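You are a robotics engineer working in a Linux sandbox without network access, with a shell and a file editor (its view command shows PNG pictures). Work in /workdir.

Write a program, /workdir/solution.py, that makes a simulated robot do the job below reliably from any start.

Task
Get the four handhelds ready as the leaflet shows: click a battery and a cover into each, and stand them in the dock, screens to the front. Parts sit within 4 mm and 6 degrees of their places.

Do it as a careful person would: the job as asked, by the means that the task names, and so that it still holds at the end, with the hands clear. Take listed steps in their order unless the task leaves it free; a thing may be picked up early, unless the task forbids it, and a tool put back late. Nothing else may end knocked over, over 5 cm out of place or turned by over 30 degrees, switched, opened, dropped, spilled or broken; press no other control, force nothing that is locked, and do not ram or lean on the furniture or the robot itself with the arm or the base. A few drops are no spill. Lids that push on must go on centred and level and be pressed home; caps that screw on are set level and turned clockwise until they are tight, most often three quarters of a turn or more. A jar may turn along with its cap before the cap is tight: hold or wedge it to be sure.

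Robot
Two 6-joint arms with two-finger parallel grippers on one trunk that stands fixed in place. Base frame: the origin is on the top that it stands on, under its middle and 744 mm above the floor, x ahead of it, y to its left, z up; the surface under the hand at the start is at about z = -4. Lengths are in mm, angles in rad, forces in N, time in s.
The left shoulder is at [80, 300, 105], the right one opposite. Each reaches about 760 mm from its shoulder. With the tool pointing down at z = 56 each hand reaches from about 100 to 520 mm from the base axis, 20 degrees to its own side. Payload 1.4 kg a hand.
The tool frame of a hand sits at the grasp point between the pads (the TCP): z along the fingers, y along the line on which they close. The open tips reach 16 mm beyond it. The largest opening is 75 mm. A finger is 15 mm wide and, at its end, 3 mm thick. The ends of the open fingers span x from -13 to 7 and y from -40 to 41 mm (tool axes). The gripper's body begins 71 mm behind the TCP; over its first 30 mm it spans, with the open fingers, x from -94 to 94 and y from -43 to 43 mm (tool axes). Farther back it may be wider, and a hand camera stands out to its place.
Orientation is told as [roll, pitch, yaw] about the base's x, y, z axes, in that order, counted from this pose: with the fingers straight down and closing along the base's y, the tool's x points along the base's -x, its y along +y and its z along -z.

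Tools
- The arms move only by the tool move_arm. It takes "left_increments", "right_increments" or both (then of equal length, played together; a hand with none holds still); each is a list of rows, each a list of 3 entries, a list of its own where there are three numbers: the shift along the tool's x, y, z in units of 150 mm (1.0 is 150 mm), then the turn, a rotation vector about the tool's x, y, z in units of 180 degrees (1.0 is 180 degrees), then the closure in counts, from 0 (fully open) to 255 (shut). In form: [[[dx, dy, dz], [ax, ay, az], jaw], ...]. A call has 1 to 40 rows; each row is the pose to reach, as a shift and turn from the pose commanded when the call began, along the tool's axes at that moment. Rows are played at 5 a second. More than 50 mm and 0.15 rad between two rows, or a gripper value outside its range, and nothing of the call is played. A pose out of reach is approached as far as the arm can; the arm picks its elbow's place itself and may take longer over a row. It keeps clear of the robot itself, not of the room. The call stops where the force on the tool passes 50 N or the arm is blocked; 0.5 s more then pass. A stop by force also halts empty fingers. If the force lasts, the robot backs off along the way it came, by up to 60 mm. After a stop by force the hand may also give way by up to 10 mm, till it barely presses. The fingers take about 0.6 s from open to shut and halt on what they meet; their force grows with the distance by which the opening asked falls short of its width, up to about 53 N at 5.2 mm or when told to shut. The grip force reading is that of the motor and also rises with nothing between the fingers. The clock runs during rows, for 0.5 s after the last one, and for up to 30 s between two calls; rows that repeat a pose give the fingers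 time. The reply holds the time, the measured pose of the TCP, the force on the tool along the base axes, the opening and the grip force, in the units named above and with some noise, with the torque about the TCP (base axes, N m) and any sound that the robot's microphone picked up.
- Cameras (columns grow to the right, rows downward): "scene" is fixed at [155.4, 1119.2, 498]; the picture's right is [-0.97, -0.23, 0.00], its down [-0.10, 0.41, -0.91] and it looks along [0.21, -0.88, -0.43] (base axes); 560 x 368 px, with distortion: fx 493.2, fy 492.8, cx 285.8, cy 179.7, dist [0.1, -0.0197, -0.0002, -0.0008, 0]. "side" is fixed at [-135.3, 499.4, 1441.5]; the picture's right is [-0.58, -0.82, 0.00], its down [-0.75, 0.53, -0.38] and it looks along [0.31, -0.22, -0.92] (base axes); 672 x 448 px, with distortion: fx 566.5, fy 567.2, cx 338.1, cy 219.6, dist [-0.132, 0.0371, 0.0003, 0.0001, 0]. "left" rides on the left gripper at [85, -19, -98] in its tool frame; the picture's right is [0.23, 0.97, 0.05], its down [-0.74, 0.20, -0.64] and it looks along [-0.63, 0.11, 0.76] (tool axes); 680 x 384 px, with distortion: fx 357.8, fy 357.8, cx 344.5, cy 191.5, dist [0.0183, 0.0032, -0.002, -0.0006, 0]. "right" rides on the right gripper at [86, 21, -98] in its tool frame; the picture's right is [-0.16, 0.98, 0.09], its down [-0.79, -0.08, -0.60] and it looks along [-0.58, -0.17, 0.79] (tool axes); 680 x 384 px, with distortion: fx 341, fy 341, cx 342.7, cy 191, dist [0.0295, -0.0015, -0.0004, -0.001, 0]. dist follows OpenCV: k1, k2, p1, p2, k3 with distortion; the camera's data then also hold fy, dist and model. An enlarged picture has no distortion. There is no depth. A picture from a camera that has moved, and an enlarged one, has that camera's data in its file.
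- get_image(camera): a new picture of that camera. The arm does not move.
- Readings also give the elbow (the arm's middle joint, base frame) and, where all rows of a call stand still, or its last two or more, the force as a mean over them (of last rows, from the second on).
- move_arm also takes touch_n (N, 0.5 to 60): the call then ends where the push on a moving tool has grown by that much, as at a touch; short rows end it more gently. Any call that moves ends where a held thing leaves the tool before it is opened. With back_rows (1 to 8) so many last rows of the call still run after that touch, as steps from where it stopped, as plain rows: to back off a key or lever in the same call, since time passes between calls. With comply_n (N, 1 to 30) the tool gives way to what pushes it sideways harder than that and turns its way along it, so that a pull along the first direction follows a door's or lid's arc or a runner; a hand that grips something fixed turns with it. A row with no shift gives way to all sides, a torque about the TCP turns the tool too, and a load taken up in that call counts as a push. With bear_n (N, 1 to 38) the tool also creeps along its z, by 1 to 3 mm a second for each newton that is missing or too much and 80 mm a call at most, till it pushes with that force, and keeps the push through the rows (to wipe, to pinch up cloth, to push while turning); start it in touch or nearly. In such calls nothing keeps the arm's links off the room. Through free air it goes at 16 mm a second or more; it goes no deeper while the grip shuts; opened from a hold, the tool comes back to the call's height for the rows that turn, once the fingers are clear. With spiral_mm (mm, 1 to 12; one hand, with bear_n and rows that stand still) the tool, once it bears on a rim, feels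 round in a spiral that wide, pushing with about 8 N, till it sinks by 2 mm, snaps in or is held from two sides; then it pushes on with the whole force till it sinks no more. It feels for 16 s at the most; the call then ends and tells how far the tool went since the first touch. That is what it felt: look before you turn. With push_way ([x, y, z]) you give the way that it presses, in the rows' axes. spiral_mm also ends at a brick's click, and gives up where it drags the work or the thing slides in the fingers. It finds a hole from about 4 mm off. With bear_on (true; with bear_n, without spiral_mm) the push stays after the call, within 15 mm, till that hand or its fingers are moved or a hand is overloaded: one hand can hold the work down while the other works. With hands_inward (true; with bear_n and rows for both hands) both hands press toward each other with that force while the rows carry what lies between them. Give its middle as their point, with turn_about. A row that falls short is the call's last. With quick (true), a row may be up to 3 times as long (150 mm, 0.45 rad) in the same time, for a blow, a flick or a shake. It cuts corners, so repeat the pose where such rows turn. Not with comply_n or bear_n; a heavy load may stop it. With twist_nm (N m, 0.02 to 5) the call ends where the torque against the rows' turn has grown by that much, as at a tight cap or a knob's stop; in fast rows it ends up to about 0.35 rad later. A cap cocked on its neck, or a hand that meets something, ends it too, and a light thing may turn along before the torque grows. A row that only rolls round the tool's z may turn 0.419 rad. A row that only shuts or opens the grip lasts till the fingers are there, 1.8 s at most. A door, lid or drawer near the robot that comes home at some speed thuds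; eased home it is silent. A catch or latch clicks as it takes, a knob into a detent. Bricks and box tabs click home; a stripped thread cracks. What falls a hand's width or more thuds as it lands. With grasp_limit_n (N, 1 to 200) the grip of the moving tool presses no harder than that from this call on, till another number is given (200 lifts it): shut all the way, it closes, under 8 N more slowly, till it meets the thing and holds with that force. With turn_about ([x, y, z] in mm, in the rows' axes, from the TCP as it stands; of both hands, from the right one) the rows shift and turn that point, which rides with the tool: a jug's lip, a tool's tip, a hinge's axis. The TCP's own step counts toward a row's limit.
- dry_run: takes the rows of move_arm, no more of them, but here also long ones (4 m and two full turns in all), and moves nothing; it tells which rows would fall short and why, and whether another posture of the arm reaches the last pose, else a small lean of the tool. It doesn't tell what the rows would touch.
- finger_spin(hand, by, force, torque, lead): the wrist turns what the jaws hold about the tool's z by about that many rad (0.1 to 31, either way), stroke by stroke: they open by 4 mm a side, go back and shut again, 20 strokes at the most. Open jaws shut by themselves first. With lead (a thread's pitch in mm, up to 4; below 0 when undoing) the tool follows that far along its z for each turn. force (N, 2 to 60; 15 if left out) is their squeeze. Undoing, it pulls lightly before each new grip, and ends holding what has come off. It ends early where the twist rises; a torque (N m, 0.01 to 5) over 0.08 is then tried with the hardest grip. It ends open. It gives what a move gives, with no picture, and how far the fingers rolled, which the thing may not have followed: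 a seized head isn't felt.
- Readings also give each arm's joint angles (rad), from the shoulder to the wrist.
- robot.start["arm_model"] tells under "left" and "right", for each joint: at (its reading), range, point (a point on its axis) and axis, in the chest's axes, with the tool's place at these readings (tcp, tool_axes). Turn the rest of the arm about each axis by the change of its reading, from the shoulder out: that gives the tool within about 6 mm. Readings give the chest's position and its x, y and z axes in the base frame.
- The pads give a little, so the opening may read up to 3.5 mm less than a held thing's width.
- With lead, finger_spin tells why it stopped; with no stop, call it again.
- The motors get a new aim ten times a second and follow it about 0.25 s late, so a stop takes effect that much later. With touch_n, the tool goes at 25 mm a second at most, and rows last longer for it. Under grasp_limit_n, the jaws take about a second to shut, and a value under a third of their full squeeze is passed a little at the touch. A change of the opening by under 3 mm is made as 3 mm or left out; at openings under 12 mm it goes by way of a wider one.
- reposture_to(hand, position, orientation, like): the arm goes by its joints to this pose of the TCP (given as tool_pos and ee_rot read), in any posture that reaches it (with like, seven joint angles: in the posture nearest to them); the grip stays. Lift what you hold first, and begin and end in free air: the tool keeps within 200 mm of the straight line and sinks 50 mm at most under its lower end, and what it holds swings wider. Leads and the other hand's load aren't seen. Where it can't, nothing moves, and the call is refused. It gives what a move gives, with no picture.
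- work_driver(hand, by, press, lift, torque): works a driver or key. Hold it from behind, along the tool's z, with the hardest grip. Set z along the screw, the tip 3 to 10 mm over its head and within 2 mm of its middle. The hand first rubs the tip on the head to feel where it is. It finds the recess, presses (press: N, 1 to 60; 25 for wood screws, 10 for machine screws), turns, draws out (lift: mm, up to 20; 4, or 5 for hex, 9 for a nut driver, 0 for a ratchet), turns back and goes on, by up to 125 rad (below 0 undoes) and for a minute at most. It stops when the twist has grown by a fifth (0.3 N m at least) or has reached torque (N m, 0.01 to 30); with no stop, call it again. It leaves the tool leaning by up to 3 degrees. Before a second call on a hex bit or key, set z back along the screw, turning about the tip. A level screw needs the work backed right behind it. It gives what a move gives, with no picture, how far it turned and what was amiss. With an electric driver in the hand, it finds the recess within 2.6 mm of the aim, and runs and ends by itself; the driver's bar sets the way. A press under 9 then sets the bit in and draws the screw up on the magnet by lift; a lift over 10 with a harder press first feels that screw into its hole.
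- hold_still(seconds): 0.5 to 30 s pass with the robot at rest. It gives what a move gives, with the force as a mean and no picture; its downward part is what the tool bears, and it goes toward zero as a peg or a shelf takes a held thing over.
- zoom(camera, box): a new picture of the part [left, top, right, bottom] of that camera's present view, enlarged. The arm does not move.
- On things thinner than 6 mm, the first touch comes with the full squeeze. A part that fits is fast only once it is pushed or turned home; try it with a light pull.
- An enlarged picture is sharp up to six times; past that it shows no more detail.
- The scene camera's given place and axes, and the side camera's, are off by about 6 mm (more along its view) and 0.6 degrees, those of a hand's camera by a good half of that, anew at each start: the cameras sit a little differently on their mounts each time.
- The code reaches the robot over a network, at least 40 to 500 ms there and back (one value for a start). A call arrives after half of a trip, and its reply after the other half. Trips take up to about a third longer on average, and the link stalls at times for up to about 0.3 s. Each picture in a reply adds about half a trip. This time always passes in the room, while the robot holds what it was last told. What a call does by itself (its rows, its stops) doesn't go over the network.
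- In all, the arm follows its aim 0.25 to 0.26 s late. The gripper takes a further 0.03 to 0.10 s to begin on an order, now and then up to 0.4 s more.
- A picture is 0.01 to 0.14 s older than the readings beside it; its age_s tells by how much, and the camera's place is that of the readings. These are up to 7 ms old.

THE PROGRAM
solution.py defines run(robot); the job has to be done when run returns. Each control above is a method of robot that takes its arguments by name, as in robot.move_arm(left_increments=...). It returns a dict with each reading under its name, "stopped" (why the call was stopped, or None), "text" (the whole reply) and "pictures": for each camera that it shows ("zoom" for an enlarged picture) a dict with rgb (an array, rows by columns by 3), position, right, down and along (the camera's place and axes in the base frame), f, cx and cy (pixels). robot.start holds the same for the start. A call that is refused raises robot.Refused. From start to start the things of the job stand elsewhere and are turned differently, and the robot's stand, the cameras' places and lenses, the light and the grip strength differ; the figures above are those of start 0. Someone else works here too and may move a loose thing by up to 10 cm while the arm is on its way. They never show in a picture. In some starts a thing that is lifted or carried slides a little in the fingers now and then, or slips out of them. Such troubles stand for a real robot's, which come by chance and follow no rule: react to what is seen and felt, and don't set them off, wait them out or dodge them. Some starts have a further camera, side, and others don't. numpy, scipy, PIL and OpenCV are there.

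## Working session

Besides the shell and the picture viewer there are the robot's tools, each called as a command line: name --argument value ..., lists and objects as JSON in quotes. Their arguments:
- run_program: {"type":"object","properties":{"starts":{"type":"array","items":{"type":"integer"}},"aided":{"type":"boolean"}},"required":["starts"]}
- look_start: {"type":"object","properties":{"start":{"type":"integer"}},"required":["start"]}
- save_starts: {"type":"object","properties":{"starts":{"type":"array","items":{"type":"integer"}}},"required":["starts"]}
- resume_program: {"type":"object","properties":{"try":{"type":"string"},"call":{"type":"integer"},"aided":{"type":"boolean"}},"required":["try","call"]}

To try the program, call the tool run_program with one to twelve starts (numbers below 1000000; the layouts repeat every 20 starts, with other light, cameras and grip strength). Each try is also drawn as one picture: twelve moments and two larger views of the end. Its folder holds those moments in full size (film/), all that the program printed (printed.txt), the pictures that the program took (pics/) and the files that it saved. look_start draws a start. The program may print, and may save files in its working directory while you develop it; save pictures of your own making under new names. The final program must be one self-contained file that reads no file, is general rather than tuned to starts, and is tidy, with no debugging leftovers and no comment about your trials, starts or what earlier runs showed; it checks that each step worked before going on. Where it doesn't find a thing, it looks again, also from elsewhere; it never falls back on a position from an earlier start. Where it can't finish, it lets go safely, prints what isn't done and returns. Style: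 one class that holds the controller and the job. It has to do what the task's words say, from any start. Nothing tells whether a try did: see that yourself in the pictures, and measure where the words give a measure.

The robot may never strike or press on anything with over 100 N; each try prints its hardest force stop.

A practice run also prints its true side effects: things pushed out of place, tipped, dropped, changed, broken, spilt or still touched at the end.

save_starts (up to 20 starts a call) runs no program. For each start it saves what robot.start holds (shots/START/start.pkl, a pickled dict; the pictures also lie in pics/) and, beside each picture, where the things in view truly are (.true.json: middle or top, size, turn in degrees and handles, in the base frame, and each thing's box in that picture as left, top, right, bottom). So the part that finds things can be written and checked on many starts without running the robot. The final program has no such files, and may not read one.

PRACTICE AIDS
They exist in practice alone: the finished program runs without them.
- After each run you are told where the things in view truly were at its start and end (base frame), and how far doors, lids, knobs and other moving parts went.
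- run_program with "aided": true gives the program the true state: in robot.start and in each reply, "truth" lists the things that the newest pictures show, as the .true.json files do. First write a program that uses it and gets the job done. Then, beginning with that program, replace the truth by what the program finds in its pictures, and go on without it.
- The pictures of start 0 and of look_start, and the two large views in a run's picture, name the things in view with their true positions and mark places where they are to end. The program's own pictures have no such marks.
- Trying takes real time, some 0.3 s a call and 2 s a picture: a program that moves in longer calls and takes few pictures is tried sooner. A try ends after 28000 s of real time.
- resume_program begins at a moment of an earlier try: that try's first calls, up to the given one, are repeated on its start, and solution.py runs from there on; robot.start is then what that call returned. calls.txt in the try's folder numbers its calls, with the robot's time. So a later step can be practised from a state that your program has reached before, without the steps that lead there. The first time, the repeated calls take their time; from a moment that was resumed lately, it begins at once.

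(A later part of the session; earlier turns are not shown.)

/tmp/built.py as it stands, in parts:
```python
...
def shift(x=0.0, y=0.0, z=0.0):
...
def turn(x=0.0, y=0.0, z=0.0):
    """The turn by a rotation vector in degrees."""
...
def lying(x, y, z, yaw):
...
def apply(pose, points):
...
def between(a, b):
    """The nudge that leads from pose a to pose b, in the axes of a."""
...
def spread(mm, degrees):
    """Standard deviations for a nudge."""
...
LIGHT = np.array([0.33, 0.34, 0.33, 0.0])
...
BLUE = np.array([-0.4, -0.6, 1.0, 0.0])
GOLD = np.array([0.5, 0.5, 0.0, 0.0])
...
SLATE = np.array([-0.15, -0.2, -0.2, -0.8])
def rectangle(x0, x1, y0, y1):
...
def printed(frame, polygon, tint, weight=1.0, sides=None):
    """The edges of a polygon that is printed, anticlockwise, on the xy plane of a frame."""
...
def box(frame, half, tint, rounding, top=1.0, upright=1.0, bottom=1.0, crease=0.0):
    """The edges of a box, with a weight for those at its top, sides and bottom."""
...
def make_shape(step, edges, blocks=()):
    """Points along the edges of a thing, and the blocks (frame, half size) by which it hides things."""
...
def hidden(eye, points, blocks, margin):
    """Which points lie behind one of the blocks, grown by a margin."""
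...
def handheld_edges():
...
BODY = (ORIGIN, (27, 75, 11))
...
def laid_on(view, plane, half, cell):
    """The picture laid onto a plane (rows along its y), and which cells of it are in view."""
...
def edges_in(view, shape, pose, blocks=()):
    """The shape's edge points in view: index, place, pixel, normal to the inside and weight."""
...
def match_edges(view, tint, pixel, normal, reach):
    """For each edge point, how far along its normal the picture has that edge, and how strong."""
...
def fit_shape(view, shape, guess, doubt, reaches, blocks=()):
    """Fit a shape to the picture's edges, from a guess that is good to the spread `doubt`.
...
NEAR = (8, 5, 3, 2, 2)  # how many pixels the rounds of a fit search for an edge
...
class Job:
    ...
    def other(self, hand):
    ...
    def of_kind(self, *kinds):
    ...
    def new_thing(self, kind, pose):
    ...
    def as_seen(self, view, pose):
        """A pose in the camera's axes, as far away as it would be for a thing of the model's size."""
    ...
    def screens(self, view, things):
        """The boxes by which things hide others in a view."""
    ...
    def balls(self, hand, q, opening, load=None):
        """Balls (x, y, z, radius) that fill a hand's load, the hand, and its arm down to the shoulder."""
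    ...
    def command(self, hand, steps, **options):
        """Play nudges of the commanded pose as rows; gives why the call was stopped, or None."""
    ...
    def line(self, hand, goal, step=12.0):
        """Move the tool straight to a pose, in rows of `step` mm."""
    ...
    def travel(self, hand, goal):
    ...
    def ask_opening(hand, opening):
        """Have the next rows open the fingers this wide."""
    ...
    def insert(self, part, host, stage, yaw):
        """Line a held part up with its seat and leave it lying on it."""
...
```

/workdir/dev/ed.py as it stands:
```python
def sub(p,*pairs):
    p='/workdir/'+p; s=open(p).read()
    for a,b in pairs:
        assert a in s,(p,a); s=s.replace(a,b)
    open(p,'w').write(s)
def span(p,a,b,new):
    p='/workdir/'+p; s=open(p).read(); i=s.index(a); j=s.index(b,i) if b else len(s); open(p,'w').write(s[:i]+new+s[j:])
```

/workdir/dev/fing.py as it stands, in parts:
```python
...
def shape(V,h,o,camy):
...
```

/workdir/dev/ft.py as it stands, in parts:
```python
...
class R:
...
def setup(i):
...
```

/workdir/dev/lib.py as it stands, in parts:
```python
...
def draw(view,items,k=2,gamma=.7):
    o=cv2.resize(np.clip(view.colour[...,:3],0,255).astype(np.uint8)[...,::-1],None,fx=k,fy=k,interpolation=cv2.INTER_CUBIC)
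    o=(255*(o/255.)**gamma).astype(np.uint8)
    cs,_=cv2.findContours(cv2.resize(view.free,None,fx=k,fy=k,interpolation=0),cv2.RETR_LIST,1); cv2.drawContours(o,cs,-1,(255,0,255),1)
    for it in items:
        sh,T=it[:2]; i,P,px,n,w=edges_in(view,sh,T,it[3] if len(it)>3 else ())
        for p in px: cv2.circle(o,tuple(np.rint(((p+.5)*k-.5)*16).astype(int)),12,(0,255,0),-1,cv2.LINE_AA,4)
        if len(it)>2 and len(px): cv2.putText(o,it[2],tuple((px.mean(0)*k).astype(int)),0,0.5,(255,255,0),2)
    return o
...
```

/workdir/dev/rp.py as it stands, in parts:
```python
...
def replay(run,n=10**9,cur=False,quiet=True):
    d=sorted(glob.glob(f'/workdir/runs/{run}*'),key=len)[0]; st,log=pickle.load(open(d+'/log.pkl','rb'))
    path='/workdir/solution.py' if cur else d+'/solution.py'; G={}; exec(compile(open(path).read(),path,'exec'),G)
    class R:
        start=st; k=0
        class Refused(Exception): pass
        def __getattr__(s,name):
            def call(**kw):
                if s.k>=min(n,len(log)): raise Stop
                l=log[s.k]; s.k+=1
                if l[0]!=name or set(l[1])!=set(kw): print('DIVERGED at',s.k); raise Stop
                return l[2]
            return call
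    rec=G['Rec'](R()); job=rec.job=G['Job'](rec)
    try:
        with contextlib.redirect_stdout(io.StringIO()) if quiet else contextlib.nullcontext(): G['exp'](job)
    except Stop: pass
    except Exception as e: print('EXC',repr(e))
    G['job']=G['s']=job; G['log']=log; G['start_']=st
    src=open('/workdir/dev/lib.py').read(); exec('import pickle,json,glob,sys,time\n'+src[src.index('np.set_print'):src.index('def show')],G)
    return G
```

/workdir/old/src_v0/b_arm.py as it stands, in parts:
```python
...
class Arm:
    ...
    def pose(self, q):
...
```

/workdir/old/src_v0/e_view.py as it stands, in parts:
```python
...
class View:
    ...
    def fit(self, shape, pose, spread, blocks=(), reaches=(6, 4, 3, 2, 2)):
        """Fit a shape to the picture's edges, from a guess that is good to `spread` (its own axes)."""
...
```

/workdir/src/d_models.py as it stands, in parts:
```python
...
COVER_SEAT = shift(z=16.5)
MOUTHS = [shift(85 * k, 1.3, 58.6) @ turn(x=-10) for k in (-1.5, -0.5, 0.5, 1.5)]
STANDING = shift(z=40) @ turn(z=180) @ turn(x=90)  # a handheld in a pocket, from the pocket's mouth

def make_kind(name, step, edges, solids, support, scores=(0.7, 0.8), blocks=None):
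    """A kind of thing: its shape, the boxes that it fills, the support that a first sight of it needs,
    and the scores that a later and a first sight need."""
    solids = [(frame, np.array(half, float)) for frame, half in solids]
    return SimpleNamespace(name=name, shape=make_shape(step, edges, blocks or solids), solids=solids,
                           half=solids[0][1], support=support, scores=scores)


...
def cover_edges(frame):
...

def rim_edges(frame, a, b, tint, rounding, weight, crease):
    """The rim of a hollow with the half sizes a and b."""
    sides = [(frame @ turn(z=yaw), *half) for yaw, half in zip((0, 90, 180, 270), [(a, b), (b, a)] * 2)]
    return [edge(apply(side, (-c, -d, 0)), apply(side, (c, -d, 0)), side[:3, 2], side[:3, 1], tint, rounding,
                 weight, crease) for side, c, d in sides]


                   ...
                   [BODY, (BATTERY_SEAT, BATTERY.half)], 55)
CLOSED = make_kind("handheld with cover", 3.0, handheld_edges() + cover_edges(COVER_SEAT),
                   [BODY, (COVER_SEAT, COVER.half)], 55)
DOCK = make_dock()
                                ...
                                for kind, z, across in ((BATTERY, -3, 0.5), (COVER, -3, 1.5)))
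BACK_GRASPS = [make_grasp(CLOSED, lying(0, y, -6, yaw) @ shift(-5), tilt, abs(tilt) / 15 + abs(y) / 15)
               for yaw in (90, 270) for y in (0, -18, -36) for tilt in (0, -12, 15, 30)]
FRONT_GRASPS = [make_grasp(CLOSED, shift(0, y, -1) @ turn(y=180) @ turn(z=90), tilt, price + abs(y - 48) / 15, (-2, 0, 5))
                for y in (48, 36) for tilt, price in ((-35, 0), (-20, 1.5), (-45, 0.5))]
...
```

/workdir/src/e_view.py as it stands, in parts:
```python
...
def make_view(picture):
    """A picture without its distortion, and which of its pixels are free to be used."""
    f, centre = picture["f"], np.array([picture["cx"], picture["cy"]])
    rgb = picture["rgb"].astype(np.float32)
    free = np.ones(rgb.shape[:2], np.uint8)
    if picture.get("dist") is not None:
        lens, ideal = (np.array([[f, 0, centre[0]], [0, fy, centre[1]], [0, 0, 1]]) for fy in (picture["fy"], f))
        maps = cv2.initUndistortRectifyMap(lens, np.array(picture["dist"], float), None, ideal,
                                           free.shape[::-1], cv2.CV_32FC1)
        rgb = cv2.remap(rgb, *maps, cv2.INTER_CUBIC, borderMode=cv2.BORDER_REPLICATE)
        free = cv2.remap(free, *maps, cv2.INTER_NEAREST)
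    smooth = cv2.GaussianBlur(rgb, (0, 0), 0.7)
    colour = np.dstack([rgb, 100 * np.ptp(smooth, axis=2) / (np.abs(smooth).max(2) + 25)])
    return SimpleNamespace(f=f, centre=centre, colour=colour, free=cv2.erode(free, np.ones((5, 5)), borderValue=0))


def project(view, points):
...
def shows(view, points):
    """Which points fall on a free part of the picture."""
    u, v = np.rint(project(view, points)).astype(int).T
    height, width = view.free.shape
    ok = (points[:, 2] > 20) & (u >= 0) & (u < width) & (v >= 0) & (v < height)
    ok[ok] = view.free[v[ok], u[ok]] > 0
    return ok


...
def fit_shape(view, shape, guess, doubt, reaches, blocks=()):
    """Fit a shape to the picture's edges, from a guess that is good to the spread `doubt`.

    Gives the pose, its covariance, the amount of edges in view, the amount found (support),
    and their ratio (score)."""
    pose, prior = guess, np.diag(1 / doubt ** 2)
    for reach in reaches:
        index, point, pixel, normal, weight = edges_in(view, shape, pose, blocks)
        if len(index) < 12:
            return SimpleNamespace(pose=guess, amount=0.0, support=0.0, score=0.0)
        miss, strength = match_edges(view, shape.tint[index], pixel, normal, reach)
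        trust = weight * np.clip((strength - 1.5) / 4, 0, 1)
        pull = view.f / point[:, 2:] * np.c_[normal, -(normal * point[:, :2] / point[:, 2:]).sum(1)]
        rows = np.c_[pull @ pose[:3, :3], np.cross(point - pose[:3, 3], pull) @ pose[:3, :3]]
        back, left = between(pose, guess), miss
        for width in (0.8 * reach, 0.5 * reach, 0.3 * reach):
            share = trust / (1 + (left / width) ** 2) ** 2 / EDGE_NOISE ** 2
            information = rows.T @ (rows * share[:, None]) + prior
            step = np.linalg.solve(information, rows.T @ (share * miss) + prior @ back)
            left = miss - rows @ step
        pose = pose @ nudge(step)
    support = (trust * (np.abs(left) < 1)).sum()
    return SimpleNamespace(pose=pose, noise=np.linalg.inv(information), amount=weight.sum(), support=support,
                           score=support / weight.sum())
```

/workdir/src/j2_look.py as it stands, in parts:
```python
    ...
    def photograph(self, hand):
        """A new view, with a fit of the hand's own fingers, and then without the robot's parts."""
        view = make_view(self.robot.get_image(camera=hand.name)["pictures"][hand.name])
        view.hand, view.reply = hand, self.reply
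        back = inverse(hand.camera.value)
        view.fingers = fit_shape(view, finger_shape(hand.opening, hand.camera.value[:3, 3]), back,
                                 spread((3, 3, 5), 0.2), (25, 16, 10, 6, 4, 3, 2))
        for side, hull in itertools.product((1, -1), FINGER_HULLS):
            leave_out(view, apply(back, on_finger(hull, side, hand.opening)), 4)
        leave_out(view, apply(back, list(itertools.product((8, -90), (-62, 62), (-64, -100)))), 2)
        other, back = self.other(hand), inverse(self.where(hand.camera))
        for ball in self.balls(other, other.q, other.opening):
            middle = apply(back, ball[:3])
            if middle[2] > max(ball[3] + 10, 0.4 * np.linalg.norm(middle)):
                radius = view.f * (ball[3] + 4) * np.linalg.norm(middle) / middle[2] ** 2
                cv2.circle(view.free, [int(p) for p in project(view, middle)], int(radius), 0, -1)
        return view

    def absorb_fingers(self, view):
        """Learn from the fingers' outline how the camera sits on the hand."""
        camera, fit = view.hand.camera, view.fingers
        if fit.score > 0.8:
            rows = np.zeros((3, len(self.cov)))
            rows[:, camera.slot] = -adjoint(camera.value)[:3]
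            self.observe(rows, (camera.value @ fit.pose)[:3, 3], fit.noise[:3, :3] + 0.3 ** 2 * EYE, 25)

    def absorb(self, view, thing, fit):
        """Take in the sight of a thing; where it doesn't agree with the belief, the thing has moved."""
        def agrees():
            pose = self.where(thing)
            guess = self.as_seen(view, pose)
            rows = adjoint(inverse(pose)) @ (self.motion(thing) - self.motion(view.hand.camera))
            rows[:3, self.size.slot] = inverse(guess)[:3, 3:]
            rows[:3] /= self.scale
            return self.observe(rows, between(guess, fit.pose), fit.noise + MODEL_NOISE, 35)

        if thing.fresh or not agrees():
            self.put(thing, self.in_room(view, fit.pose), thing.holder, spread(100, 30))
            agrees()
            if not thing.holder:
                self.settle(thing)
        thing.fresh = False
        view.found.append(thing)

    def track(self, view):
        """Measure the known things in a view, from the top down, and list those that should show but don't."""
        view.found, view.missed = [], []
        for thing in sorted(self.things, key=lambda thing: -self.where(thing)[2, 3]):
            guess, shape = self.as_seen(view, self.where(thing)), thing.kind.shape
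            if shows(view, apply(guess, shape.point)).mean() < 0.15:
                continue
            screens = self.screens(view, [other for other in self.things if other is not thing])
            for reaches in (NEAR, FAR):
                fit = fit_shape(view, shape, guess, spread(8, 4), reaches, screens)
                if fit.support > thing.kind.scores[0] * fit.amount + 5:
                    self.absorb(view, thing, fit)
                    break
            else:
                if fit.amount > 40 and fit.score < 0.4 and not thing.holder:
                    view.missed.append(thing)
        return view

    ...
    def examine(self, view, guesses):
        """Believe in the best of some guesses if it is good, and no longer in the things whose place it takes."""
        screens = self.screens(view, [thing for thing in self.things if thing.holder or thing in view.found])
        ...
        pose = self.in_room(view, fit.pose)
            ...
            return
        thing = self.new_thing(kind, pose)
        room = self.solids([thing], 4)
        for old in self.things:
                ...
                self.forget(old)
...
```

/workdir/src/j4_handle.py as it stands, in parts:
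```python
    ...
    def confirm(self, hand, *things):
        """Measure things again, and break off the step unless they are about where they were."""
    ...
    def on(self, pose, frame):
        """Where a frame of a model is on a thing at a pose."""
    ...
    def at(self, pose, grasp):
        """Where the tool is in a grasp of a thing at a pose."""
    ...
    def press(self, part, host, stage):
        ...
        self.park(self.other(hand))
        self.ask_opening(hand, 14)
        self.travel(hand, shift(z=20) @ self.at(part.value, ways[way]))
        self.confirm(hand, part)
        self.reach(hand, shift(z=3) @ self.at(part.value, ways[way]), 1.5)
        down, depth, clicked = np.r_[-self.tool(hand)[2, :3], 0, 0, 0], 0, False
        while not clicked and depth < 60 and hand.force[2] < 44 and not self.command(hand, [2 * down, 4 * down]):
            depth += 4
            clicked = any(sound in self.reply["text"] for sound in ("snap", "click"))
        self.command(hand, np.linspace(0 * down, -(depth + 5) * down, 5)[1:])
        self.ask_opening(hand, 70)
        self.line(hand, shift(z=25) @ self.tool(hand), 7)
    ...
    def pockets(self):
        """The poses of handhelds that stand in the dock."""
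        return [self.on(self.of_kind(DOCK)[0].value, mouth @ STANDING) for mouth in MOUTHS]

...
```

View /workdir/dev/m1.png

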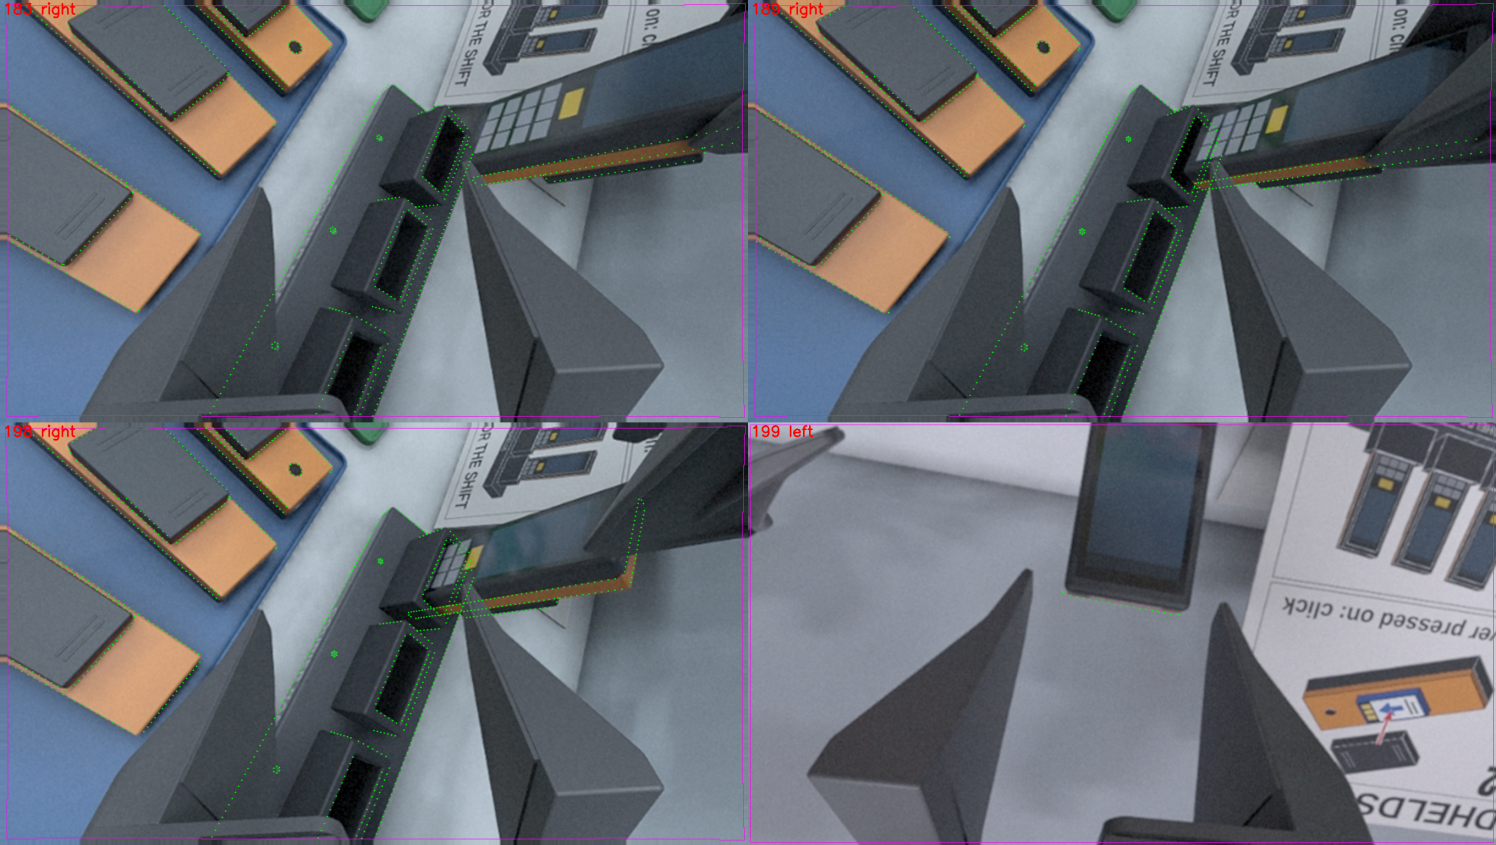

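```bash
cd /workdir/dev && export OMP_NUM_THREADS=1 OPENBLAS_NUM_THREADS=1 && cat > /tmp/p.py <<'E'
import sys; sys.argv=['','015','cover']; sys.path.insert(0,'/workdir/dev')
from ft import *
sh=make_shape(2.5,handheld_edges()+box(shift(z=-4.55)@turn(y=180),(27,75,6.45),-LIGHT,2,bottom=0),[BODY])
ims=[]
for i in (170,172,181,183,189):
    v=setup(i-1); t=[t for t in job.things if t.held][0]
    f=fit_shape(v,sh,job.as_seen(v,t.value),spread(3,1),NEAR); print(i,f.score,f.amount,between(job.as_seen(v,t.value),f.pose)*[1,1,1,57,57,57])
    c,seen=laid_on(v,f.pose@shift(z=-11.2)@turn(y=180),(30,78),1/6); o=np.ascontiguousarray((255*(np.clip(c[::-1,:,2::-1],0,255)/255)**.6).astype(np.uint8))
    for y in range(-70,71,10): cv2.line(o,(0,468-6*y),(12,468-6*y),(0,0,255)); cv2.putText(o,str(y),(12,472-6*y),0,.4,(0,255,255))
    for x in range(-20,21,10): cv2.line(o,(180+6*x,925),(180+6*x,937),(0,0,255))
    ims.append(o)
cv2.imwrite('m1.png',np.hstack(ims[:2]+ims[2:4]))
E
python /tmp/p.py
```

```text
170 0.9928625583752387 31.14237958642449 [-0.88 -0.    2.62  0.02 -0.03  0.14]
172 1.0 35.0 [-0.13 -0.01  1.31  0.37 -0.02  0.38]
181 0.995656870611012 64.0 [ 0.31  0.87  1.07 -0.22  0.09  0.77]
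183 0.9069756743959883 98.96727841906345 [-2.45 -1.01 -0.4   0.22 -2.12  0.79]
189 0.8483390579894443 87.377103251333 [-0.8  -8.54 -0.8   0.96 -2.02 -0.36]
```

View /workdir/dev/m1.png

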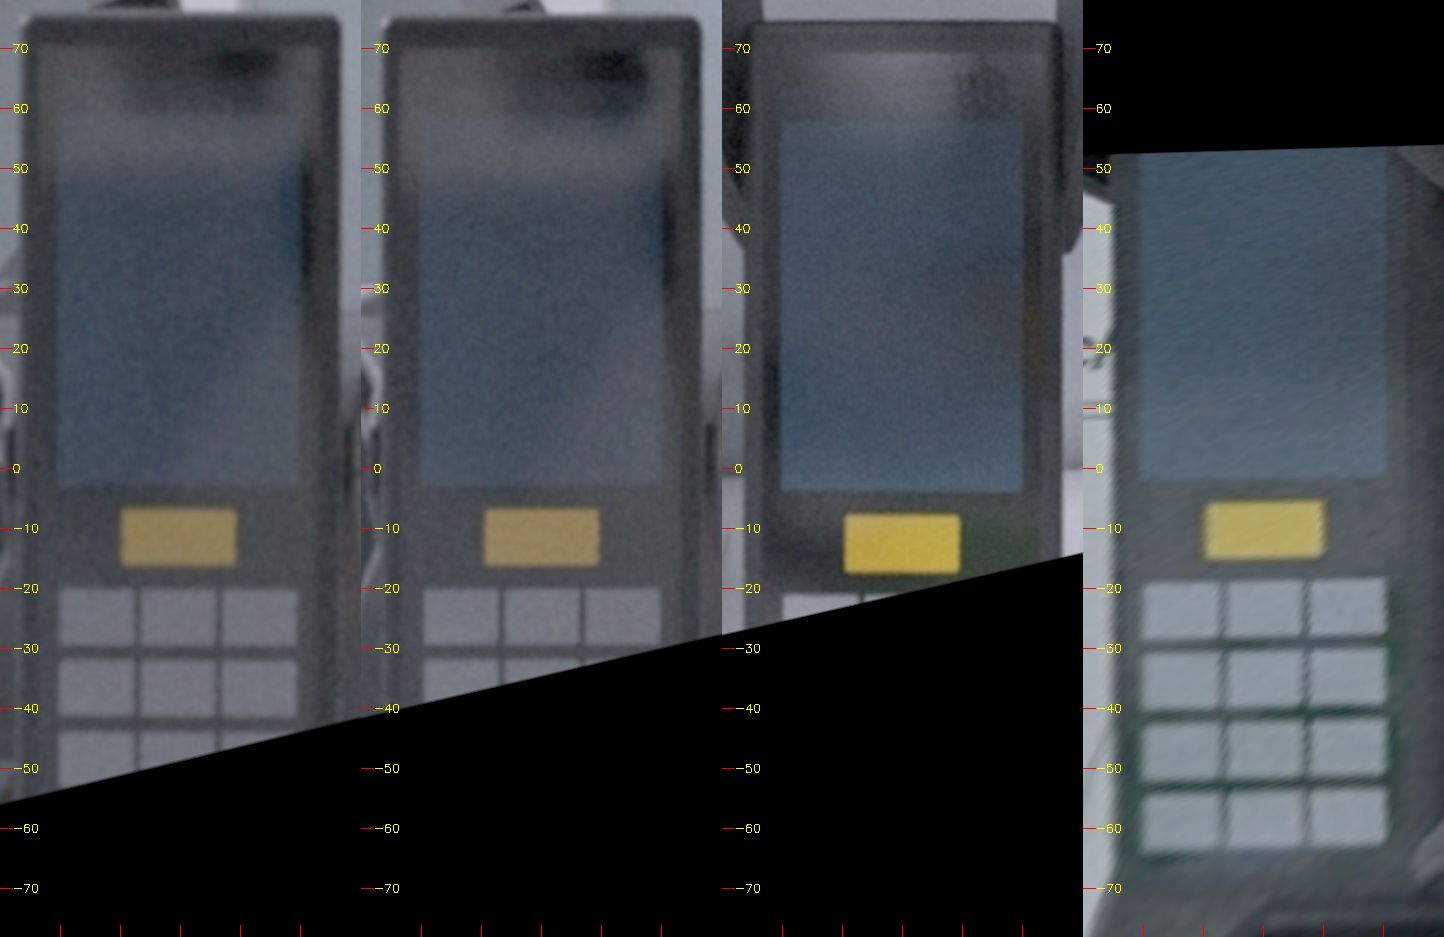

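View /workdir/runs/015_start3/film.png

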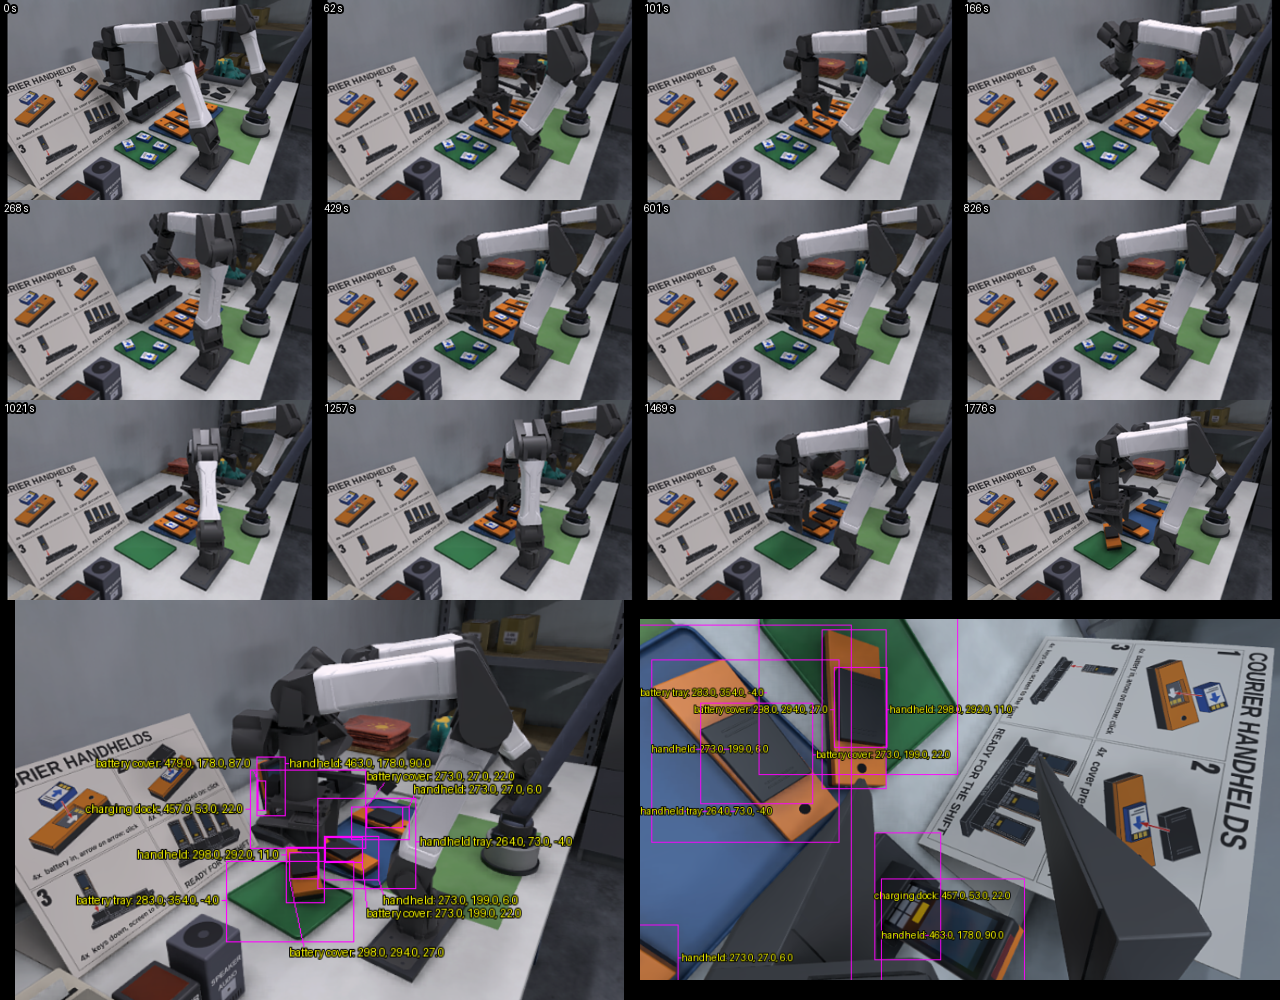

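```bash
cd /workdir/dev && export OMP_NUM_THREADS=1 OPENBLAS_NUM_THREADS=1 && python - <<'E'
from ed import *
sub('src/d_models.py',('''def rim_edges(''','''def front_edges():
    face = FACE_UP @ shift(z=11.2)
    edges = box(FACE_UP @ shift(z=4.55), (27, 75, 6.45), SLATE, 2.0, top=0.5, upright=0.5, bottom=0)
    edges += printed(face, SCREEN, BLUE + 0.5 * LIGHT, 0.7) + printed(face, BUTTON, GOLD, 2.0)
    for top in (-20.3, -32.1, -43.9, -55.7):
        edges += printed(face, rectangle(-19.9, 19.9, top - 9.8, top), LIGHT, 0.6)
    return edges


def rim_edges('''),('''

def make_kind(''','''FACE_UP = turn(y=180)
SCREEN, BUTTON = rectangle(-20.4, 20.4, -3.4, 58.5), rectangle(-9.6, 9.6, -16.9, -7.1)


def make_kind('''),('handheld_edges() + cover_edges(COVER_SEAT),','handheld_edges() + front_edges() + cover_edges(COVER_SEAT),'))
E
cat > res.py <<'E'
# res.py run idx.. : per-edge residuals (mm, + = inward) of the held/nearest closed handheld
import sys; a=sys.argv[1:]; sys.argv=['',a[0],'cover']
from ft import *
E=np.array(handheld_edges()+front_edges()+cover_edges(COVER_SEAT)); eid=np.concatenate([[k]*max(1,int(np.linalg.norm(e[3:6]-e[:3])/3)) for k,e in enumerate(E)]); R={}
for i in map(int,a[1:]):
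    v=setup(i-1); t=max([t for t in job.things if t.kind is CLOSED],key=lambda t:t.value[2,3]); sh=CLOSED.shape; sc=job.screens(v,[o for o in job.things if o is not t])
    g=job.as_seen(v,t.value); f=fit_shape(v,sh,g,spread(8,4),NEAR,sc); print(i,'%.2f %.0f'%(f.score,f.amount),(between(g,f.pose)*[1,1,1,57,57,57]).round(1),(np.sqrt(np.diag(f.noise))*[1,1,1,57,57,57]).round(1))
    idx,P,px,n,w=edges_in(v,sh,f.pose,sc); m,s=match_edges(v,sh.tint[idx],px,n,3)
    for k in set(eid[idx]):
        q=eid[idx]==k
        if q.sum()>2: R.setdefault(k,{})[i]='%4.1f/%2.0f'%(np.median(m[q]),np.median(s[q]))
for k in sorted(R): print('%6.1f %6.1f %6.1f'%tuple((E[k,:3]+E[k,3:6])/2),'|',*[R[k].get(int(i),'       ') for i in a[1:]])
E
python res.py 015 170 172 178 181 183 187 193 198 199
```

```text
170 0.80 36 [-0.9  0.3  2.3  0.5 -0.8  0.2] [0.3 0.5 0.7 0.8 1.5 0.2]
172 0.84 22 [-0.1  0.5  1.2  0.5 -0.3  0.4] [0.5 0.9 1.8 1.9 2.5 0.4]
178 0.78 39 [ 0.6 -0.4  2.6  0.1  0.5  0.8] [0.3 0.5 0.8 1.2 1.4 0.2]
181 0.88 108 [ 0.2  0.5  0.8 -0.4 -1.3  0.6] [0.1 0.1 0.2 0.5 0.6 0.1]
183 0.96 207 [-0.8 -0.1  0.9  0.4 -1.4  0.4] [0.3 0.2 0.3 0.2 0.2 0.2]
187 0.94 185 [ 2.7 -0.8  1.1  0.3 -0.5  0.1] [0.4 0.3 0.4 0.2 0.2 0.3]
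193 0.95 151 [ 0.6 -1.5  1.3  0.4 -0.6 -0. ] [0.5 0.5 0.4 0.3 0.3 0.3]
198 0.95 151 [ 1.   0.1  1.4  0.2 -1.1  0.3] [0.4 0.4 0.3 0.3 0.3 0.3]
199 0.93 82 [ 0.4 -0.5  4.7 -1.4 -0.  -0.6] [0.3 0.1 0.6 0.5 1.3 0.2]
   0.0   75.0   11.0 |                                                          0.0/19 -0.1/ 6
 -27.0    0.0   11.0 |                                 -0.6/15 -0.6/14 -0.5/14 -0.4/16        
 -27.0    0.0    1.9 |                                 -0.3/16 -0.2/14 -0.4/14 -0.3/15        
   0.0   75.0  -11.0 |                         -0.8/16                                        
   0.0  -75.0  -11.0 |                                 -2.3/ 2 -2.7/ 1                        
 -27.0    0.0  -11.0 | -0.0/17 -0.0/19         -0.0/20                                 -0.2/20
  27.0    0.0  -11.0 |  0.1/11  0.0/11  0.6/ 4 -0.1/11  0.1/26  0.1/25  0.2/26  0.1/27 -0.1/15
   0.0   -3.4  -11.2 |                          0.1/ 8  0.3/ 7  0.1/ 9 -0.0/10  0.1/ 8 -2.7/10
 -20.4   27.6  -11.2 |  0.4/ 6          0.0/ 5  0.5/ 5  0.1/ 5  0.1/ 5  0.1/ 4  0.1/ 8  0.3/ 7
   0.0   58.5  -11.2 |                 -1.7/ 2  0.7/ 3                                  0.2/ 4
  20.4   27.6  -11.2 | -0.3/ 5  0.2/ 4 -0.1/ 6  0.6/ 8 -0.1/ 7 -0.1/ 8 -0.1/ 7 -0.0/ 9  0.2/ 9
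   0.0  -16.9  -11.2 |                  0.0/22  0.2/39  0.4/39  0.3/44  0.3/40  0.2/42        
  -9.6  -12.0  -11.2 |                          0.1/41 -0.0/47  0.0/49 -0.1/50 -0.0/43        
   0.0   -7.1  -11.2 |                          0.5/35  0.5/39  0.2/44  0.2/45  0.2/36        
   9.6  -12.0  -11.2 |                  0.1/23  0.3/38  0.0/42 -0.0/46 -0.1/47  0.1/42        
   0.0  -30.1  -11.2 |                                  0.4/32  0.3/36  0.3/32  0.2/26        
 -19.9  -25.2  -11.2 |                                 -0.0/37 -0.0/37         -0.0/32        
   0.0  -20.3  -11.2 |                  1.1/13  1.1/27  0.5/28  0.3/31  0.2/31  0.2/29        
  19.9  -25.2  -11.2 |                                 -0.1/29 -0.2/34 -0.1/31 -0.1/31        
   0.0  -41.9  -11.2 |  1.2/13                          0.3/35  0.4/31  0.4/31  0.2/29        
 -19.9  -37.0  -11.2 |                                 -0.0/35 -0.0/36  0.1/35 -0.3/29        
   0.0  -32.1  -11.2 |                                  0.3/31  0.2/36  0.2/29  0.4/24        
  19.9  -37.0  -11.2 |                                 -0.3/31 -0.2/37 -0.3/29 -0.3/34        
   0.0  -53.7  -11.2 |                                  0.2/35  0.3/33  0.3/36                
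 -19.9  -48.8  -11.2 |                                 -0.0/37          0.0/34                
   0.0  -43.9  -11.2 |  0.1/14                          0.4/32  0.3/30  0.3/31                
  19.9  -48.8  -11.2 |                                 -0.3/35 -0.2/30 -0.1/34                
   0.0  -65.5  -11.2 |                                  0.3/30  0.2/31                        
 -19.9  -60.6  -11.2 |                                 -0.0/39 -0.0/36                        
   0.0  -55.7  -11.2 |                                  0.3/36  0.3/32  0.2/22                
  19.9  -60.6  -11.2 |                                 -0.3/32 -0.2/33                        
 -24.0    0.0   21.9 |                                  0.1/11  0.1/14  0.1/19  0.4/23        
```

```bash
cd /workdir/dev && export OMP_NUM_THREADS=1 OPENBLAS_NUM_THREADS=1 && python - <<'E'
from ed import *
sub('src/d_models.py',('(-20.3, -32.1, -43.9, -55.7)','(-20.5, -32.3, -44.1, -55.9)'),('rectangle(-19.9, 19.9, top - 9.8, top)','rectangle(-20, 20, top - 9.4, top)'),
('rectangle(-20.4, 20.4, -3.4, 58.5), rectangle(-9.6, 9.6, -16.9, -7.1)','rectangle(-20.25, 20.25, -3.4, 58.2), rectangle(-9.55, 9.55, -16.8, -7.3)'),
('lying(0, y, -6, yaw)','lying(0, y, -7, yaw)'),('abs(y - 48) / 15','abs(y - 36) / 10'))
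sub('src/e_view.py',('''and which of its pixels are free to be used."""''','''and for each pixel the depth up to which nothing hides things."""'''),
('''    return SimpleNamespace(f=f, centre=centre, colour=colour, free=cv2.erode(free, np.ones((5, 5)), borderValue=0))''','''    return SimpleNamespace(f=f, centre=centre, colour=colour, free=cv2.erode(free, np.ones((5, 5)), borderValue=0))'''),
('free = np.ones(rgb.shape[:2], np.uint8)','free = np.full(rgb.shape[:2], 2000, np.float32)'),('view.free[v[ok], u[ok]] > 0','view.free[v[ok], u[ok]] > points[ok, 2]'),
('''    support = (trust * (np.abs(left) < 1)).sum()
    return SimpleNamespace(pose=pose, noise=np.linalg.inv(information), amount=weight.sum(), support=support,
                           score=support / weight.sum())''','''    support = trust * (np.abs(left) < 1)
    return SimpleNamespace(pose=pose, noise=np.linalg.inv(information), amount=weight.sum(), support=support.sum(),
                           score=support.sum() / weight.sum(), points=point[support > 0.9 * weight])'''),
('''the amount found (support),
    and their ratio (score)."""''','''the amount found (support),
    their ratio (score) and the points found."""'''))
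span('src/j2_look.py','        for ball in self.balls(other','    def absorb_fingers','''        balls, free = self.balls(other, other.q, other.opening), view.free.copy()
        for middle, radius in sorted(zip(apply(back, balls[:, :3]), balls[:, 3] + 4), key=lambda b: b[1] - b[0][2]):
            if middle[2] > max(radius + 6, 0.4 * np.linalg.norm(middle)):
                pixels = view.f * radius * np.linalg.norm(middle) / middle[2] ** 2
                cv2.circle(free, [int(p) for p in project(view, middle)], int(pixels), middle[2] - radius, -1)
        view.free = np.minimum(view.free, free)
        return view

''')
sub('src/j2_look.py',('''        view.found.append(thing)
''','''        view.found.append(thing)
        view.points = np.concatenate([view.points, fit.points])
'''),('view.found, view.missed = [], []','view.found, view.missed, view.points = [], [], np.zeros((0, 3))'),
('fit.amount > 40 and fit.score < 0.4','fit.amount > 1.2 * thing.kind.support and fit.score < 0.4'),
('''        thing = self.new_thing(kind, pose)
''','''        if hidden(np.zeros(3), view.points, [(fit.pose @ frame, half) for frame, half in kind.shape.blocks], -2).sum() > 10:
            return
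        thing = self.new_thing(kind, pose)
'''))
sub('src/j4_handle.py',('''        self.ask_opening(hand, 14)
        self.travel(hand, shift(z=20) @ self.at(part.value, ways[way]))
        self.confirm(hand, part)
''','''        self.ask_opening(hand, 65)
        self.travel(hand, shift(z=22) @ self.at(part.value, ways[way]))
        self.confirm(hand, part)
        self.ask_opening(hand, 14)
'''),('self.at(part.value, ways[way]), 1.5)','self.at(part.value, ways[way]), 1.5, 6)'),('self.ask_opening(hand, 70)','self.ask_opening(hand, 65)'),
('''        while not clicked and depth < 60 and hand.force[2] < 44 and not self.command(hand, [2 * down, 4 * down]):
            depth += 4
            clicked = any(sound in self.reply["text"] for sound in ("snap", "click"))
''','''        while not clicked and depth < 60 and np.linalg.norm(hand.force) < 43:
            step = 4 if hand.force[2] < 26 else 2
            stopped, depth = self.command(hand, np.linspace(0 * down, step * down, 3)[1:]), depth + step
            clicked = any(sound in self.reply["text"] for sound in ("snap", "click"))
            if stopped:
                break
'''),
('[self.on(self.of_kind(DOCK)[0].value, mouth @ STANDING) for mouth in MOUTHS]','[self.on(dock.value, mouth @ STANDING) for dock in self.of_kind(DOCK) for mouth in MOUTHS]'))
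sub('dev/lib.py',('cv2.resize(view.free,','cv2.resize((view.free>1000).astype(np.uint8),'))
E
python res.py 015 170 172 178 181 183 198 | head -6; cat > /tmp/p.py <<'E'
import sys; sys.argv=['','015','cover']; sys.path.insert(0,'/workdir/dev')
from ft import *
for i in (183,187,189,193,195,198):
    v=setup(i-1); t=max([t for t in job.things if t.kind is CLOSED],key=lambda t:t.value[2,3]); d=job.of_kind(DOCK)[0]
    F=[fit_shape(v,x.kind.shape,job.as_seen(v,x.value),spread(8,4),NEAR,job.screens(v,[o for o in job.things if o is not x])) for x in (t,d)]
    print(i,[(round(f.score,2),round(f.amount)) for f in F],(between(F[1].pose@MOUTHS[0]@STANDING,F[0].pose)*[1,1,1,57,57,57]).round(1))
E
python /tmp/p.py; python ft.py 015 cover 144 146; python ft.py 015 dock 314
```

```text
170 0.82 171 [-0.8  0.6  2.3  0.5 -0.7  0.2] [0.1 0.1 0.3 0.3 0.6 0.1]
172 0.81 145 [-0.2  0.5  1.3  0.5 -0.4  0.3] [0.1 0.1 0.2 0.3 0.7 0.1]
178 0.74 108 [ 0.1  0.6  0.7 -0.5 -1.1  0.6] [0.1 0.1 0.2 0.5 0.7 0.1]
181 0.92 108 [ 0.2  0.6  0.6  0.  -1.1  0.6] [0.1 0.1 0.2 0.5 0.5 0.1]
183 0.96 207 [-0.8 -0.1  0.9  0.4 -1.3  0.3] [0.3 0.2 0.3 0.2 0.2 0.2]
198 0.95 151 [ 1.2 -0.   1.5  0.2 -0.8  0.3] [0.4 0.3 0.3 0.3 0.3 0.3]
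183 [(np.float64(0.96), 207), (np.float64(0.69), 214)] [-2.  69.  -5.1 -0.3 -1.7 -0.8]
187 [(np.float64(0.93), 187), (np.float64(0.7), 201)] [ 2.6 41.1  1.6  0.  -0.1  0.2]
189 [(np.float64(0.93), 187), (np.float64(0.7), 202)] [ 2.5 41.4  1.6  0.1 -0.2  0.2]
193 [(np.float64(0.95), 151), (np.float64(0.66), 201)] [ 0.3 20.6  0.8  0.3 -0.3  0. ]
195 [(np.float64(0.91), 108), (np.float64(0.68), 198)] [ 1.4  3.1  1.  -0.2 -0.4 -0.3]
198 [(np.float64(0.95), 151), (np.float64(0.69), 201)] [ 1.3  3.2  1.  -0.3 -0.6  0.2]
144  [273. 191.] score 1.00 amount 93 [-0.  -1.4 -4.7  0.3 -0.2 -1.5] [0.1 0.1 0.3 0.3 0.6 0.2]
146  [272. 191.] score 0.76 amount 79 [ 1.2 -0.1 -1.1 -0.2  0.4 -0.2] [0.2 0.1 0.3 0.7 0.8 0.2]
314  [459.  43.] score 0.49 amount 69 [-1.7 -1.5 -2.8 -2.6  1.7  0.9] [0.8 2.3 3.8 0.4 0.6 0.4]
```

```bash
cd /workdir && ls -la . src dev && wc -l src/*.py && cat mk.sh
```

```text
.:
total 124
drwxr-xr-x 10 agent agent  4096 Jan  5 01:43 .
drwxr-xr-x 22 root  root   4096 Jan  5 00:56 ..
drwxr-xr-x  2 agent agent  4096 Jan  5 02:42 __pycache__
drwxr-xr-x  2 agent agent  4096 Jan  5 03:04 dev
-rwxr-xr-x  1 agent agent   107 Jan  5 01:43 mk.sh
drwxr-xr-x  3 agent agent  4096 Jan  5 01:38 old
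drwxr-xr-x  2 agent agent  4096 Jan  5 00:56 pics
drwxr-xr-x 20 agent agent  4096 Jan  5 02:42 runs
drwxr-xr-x 42 agent agent  4096 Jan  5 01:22 shots
-rw-r--r--  1 agent agent 78166 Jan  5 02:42 solution.py
drwxr-xr-x  2 agent agent  4096 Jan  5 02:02 src
drwxr-xr-x  3 agent agent  4096 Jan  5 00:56 start0

dev:
total 6352
drwxr-xr-x  2 agent agent    4096 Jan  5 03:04 .
drwxr-xr-x 10 agent agent    4096 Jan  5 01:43 ..
-rw-r--r--  1 agent agent  833791 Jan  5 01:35 ba1.pkl
-rw-r--r--  1 agent agent    2017 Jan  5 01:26 ba1.py
-rw-r--r--  1 agent agent    2592 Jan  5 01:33 ba2.py
-rw-r--r--  1 agent agent    2603 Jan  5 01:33 ba2z.py
-rw-r--r--  1 agent agent 1371068 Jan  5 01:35 ba3.pkl
-rw-r--r--  1 agent agent    2169 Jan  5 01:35 ba3.py
-rw-r--r--  1 agent agent     958 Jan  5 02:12 calls.py
-rw-r--r--  1 agent agent     637 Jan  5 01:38 common.py
-rw-r--r--  1 agent agent     513 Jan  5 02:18 crop.py
-rw-r--r--  1 agent agent    4096 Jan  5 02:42 dbg.py
-rw-r--r--  1 agent agent    1469 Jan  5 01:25 det1.py
-rw-r--r--  1 agent agent    1964 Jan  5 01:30 dk.py
-rw-r--r--  1 agent agent    1121 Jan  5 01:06 e1.py
-rw-r--r--  1 agent agent    1832 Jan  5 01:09 e2.py
-rw-r--r--  1 agent agent     845 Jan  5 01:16 e3.py
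-rw-r--r--  1 agent agent    2577 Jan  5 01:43 e4.py
-rw-r--r--  1 agent agent      50 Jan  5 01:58 e5.py
-rw-r--r--  1 agent agent     160 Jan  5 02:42 e6.py
-rw-r--r--  1 agent agent     292 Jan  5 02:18 ed.py
-rw-r--r--  1 agent agent    1409 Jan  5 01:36 err1.py
-rw-r--r--  1 agent agent    1209 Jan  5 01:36 err2.py
-rw-r--r--  1 agent agent    1765 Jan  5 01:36 err3.py
-rw-r--r--  1 agent agent    2763 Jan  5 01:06 exp_base.py
-rw-r--r--  1 agent agent     476 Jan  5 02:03 fe.py
-rw-r--r--  1 agent agent    3714 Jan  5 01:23 fing.py
-rw-r--r--  1 agent agent    1127 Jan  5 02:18 ft.py
-rw-r--r--  1 agent agent     726 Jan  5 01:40 hm.py
-rw-r--r--  1 agent agent    1167 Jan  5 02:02 ho.py
-rw-r--r--  1 agent agent     841 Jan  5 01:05 kin0.py
-rw-r--r--  1 agent agent     915 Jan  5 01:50 lay.py
-rw-r--r--  1 agent agent    1810 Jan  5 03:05 lib.py
-rw-r--r--  1 agent agent 1022918 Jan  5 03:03 m1.png
-rw-r--r--  1 agent agent 3100221 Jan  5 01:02 m2.png
-rw-r--r--  1 agent agent     764 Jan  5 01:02 mont.py
-rw-r--r--  1 agent agent    7004 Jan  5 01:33 pm.py
-rw-r--r--  1 agent agent     989 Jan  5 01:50 pole.py
-rw-r--r--  1 agent agent     826 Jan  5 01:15 rect.py
-rw-r--r--  1 agent agent    1085 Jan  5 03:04 res.py
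-rw-r--r--  1 agent agent    1277 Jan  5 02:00 rp.py
-rw-r--r--  1 agent agent    4127 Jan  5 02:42 sim.py
-rw-r--r--  1 agent agent    1099 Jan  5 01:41 t1.py
-rw-r--r--  1 agent agent     919 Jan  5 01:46 vw.py

src:
total 96
drwxr-xr-x  2 agent agent  4096 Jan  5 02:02 .
drwxr-xr-x 10 agent agent  4096 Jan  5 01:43 ..
-rw-r--r--  1 agent agent  2840 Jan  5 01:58 a_geom.py
-rw-r--r--  1 agent agent  3628 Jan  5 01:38 b_arm.py
-rw-r--r--  1 agent agent  5958 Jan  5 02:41 c_shape.py
-rw-r--r--  1 agent agent 10164 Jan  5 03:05 d_models.py
-rw-r--r--  1 agent agent  7676 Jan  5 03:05 e_view.py
-rw-r--r--  1 agent agent  7332 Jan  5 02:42 j1_belief.py
-rw-r--r--  1 agent agent  8791 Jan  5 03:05 j2_look.py
-rw-r--r--  1 agent agent  8122 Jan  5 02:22 j3_move.py
-rw-r--r--  1 agent agent 20617 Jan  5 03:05 j4_handle.py
  101 src/a_geom.py
   73 src/b_arm.py
  124 src/c_shape.py
  183 src/d_models.py
  143 src/e_view.py
  149 src/j1_belief.py
  156 src/j2_look.py
  145 src/j3_move.py
  411 src/j4_handle.py
 1485 total
#!/bin/bash
cd /workdir; cat src/[a-y]*.py dev/dbg.py "$@" > solution.py; python -m py_compile solution.py
```

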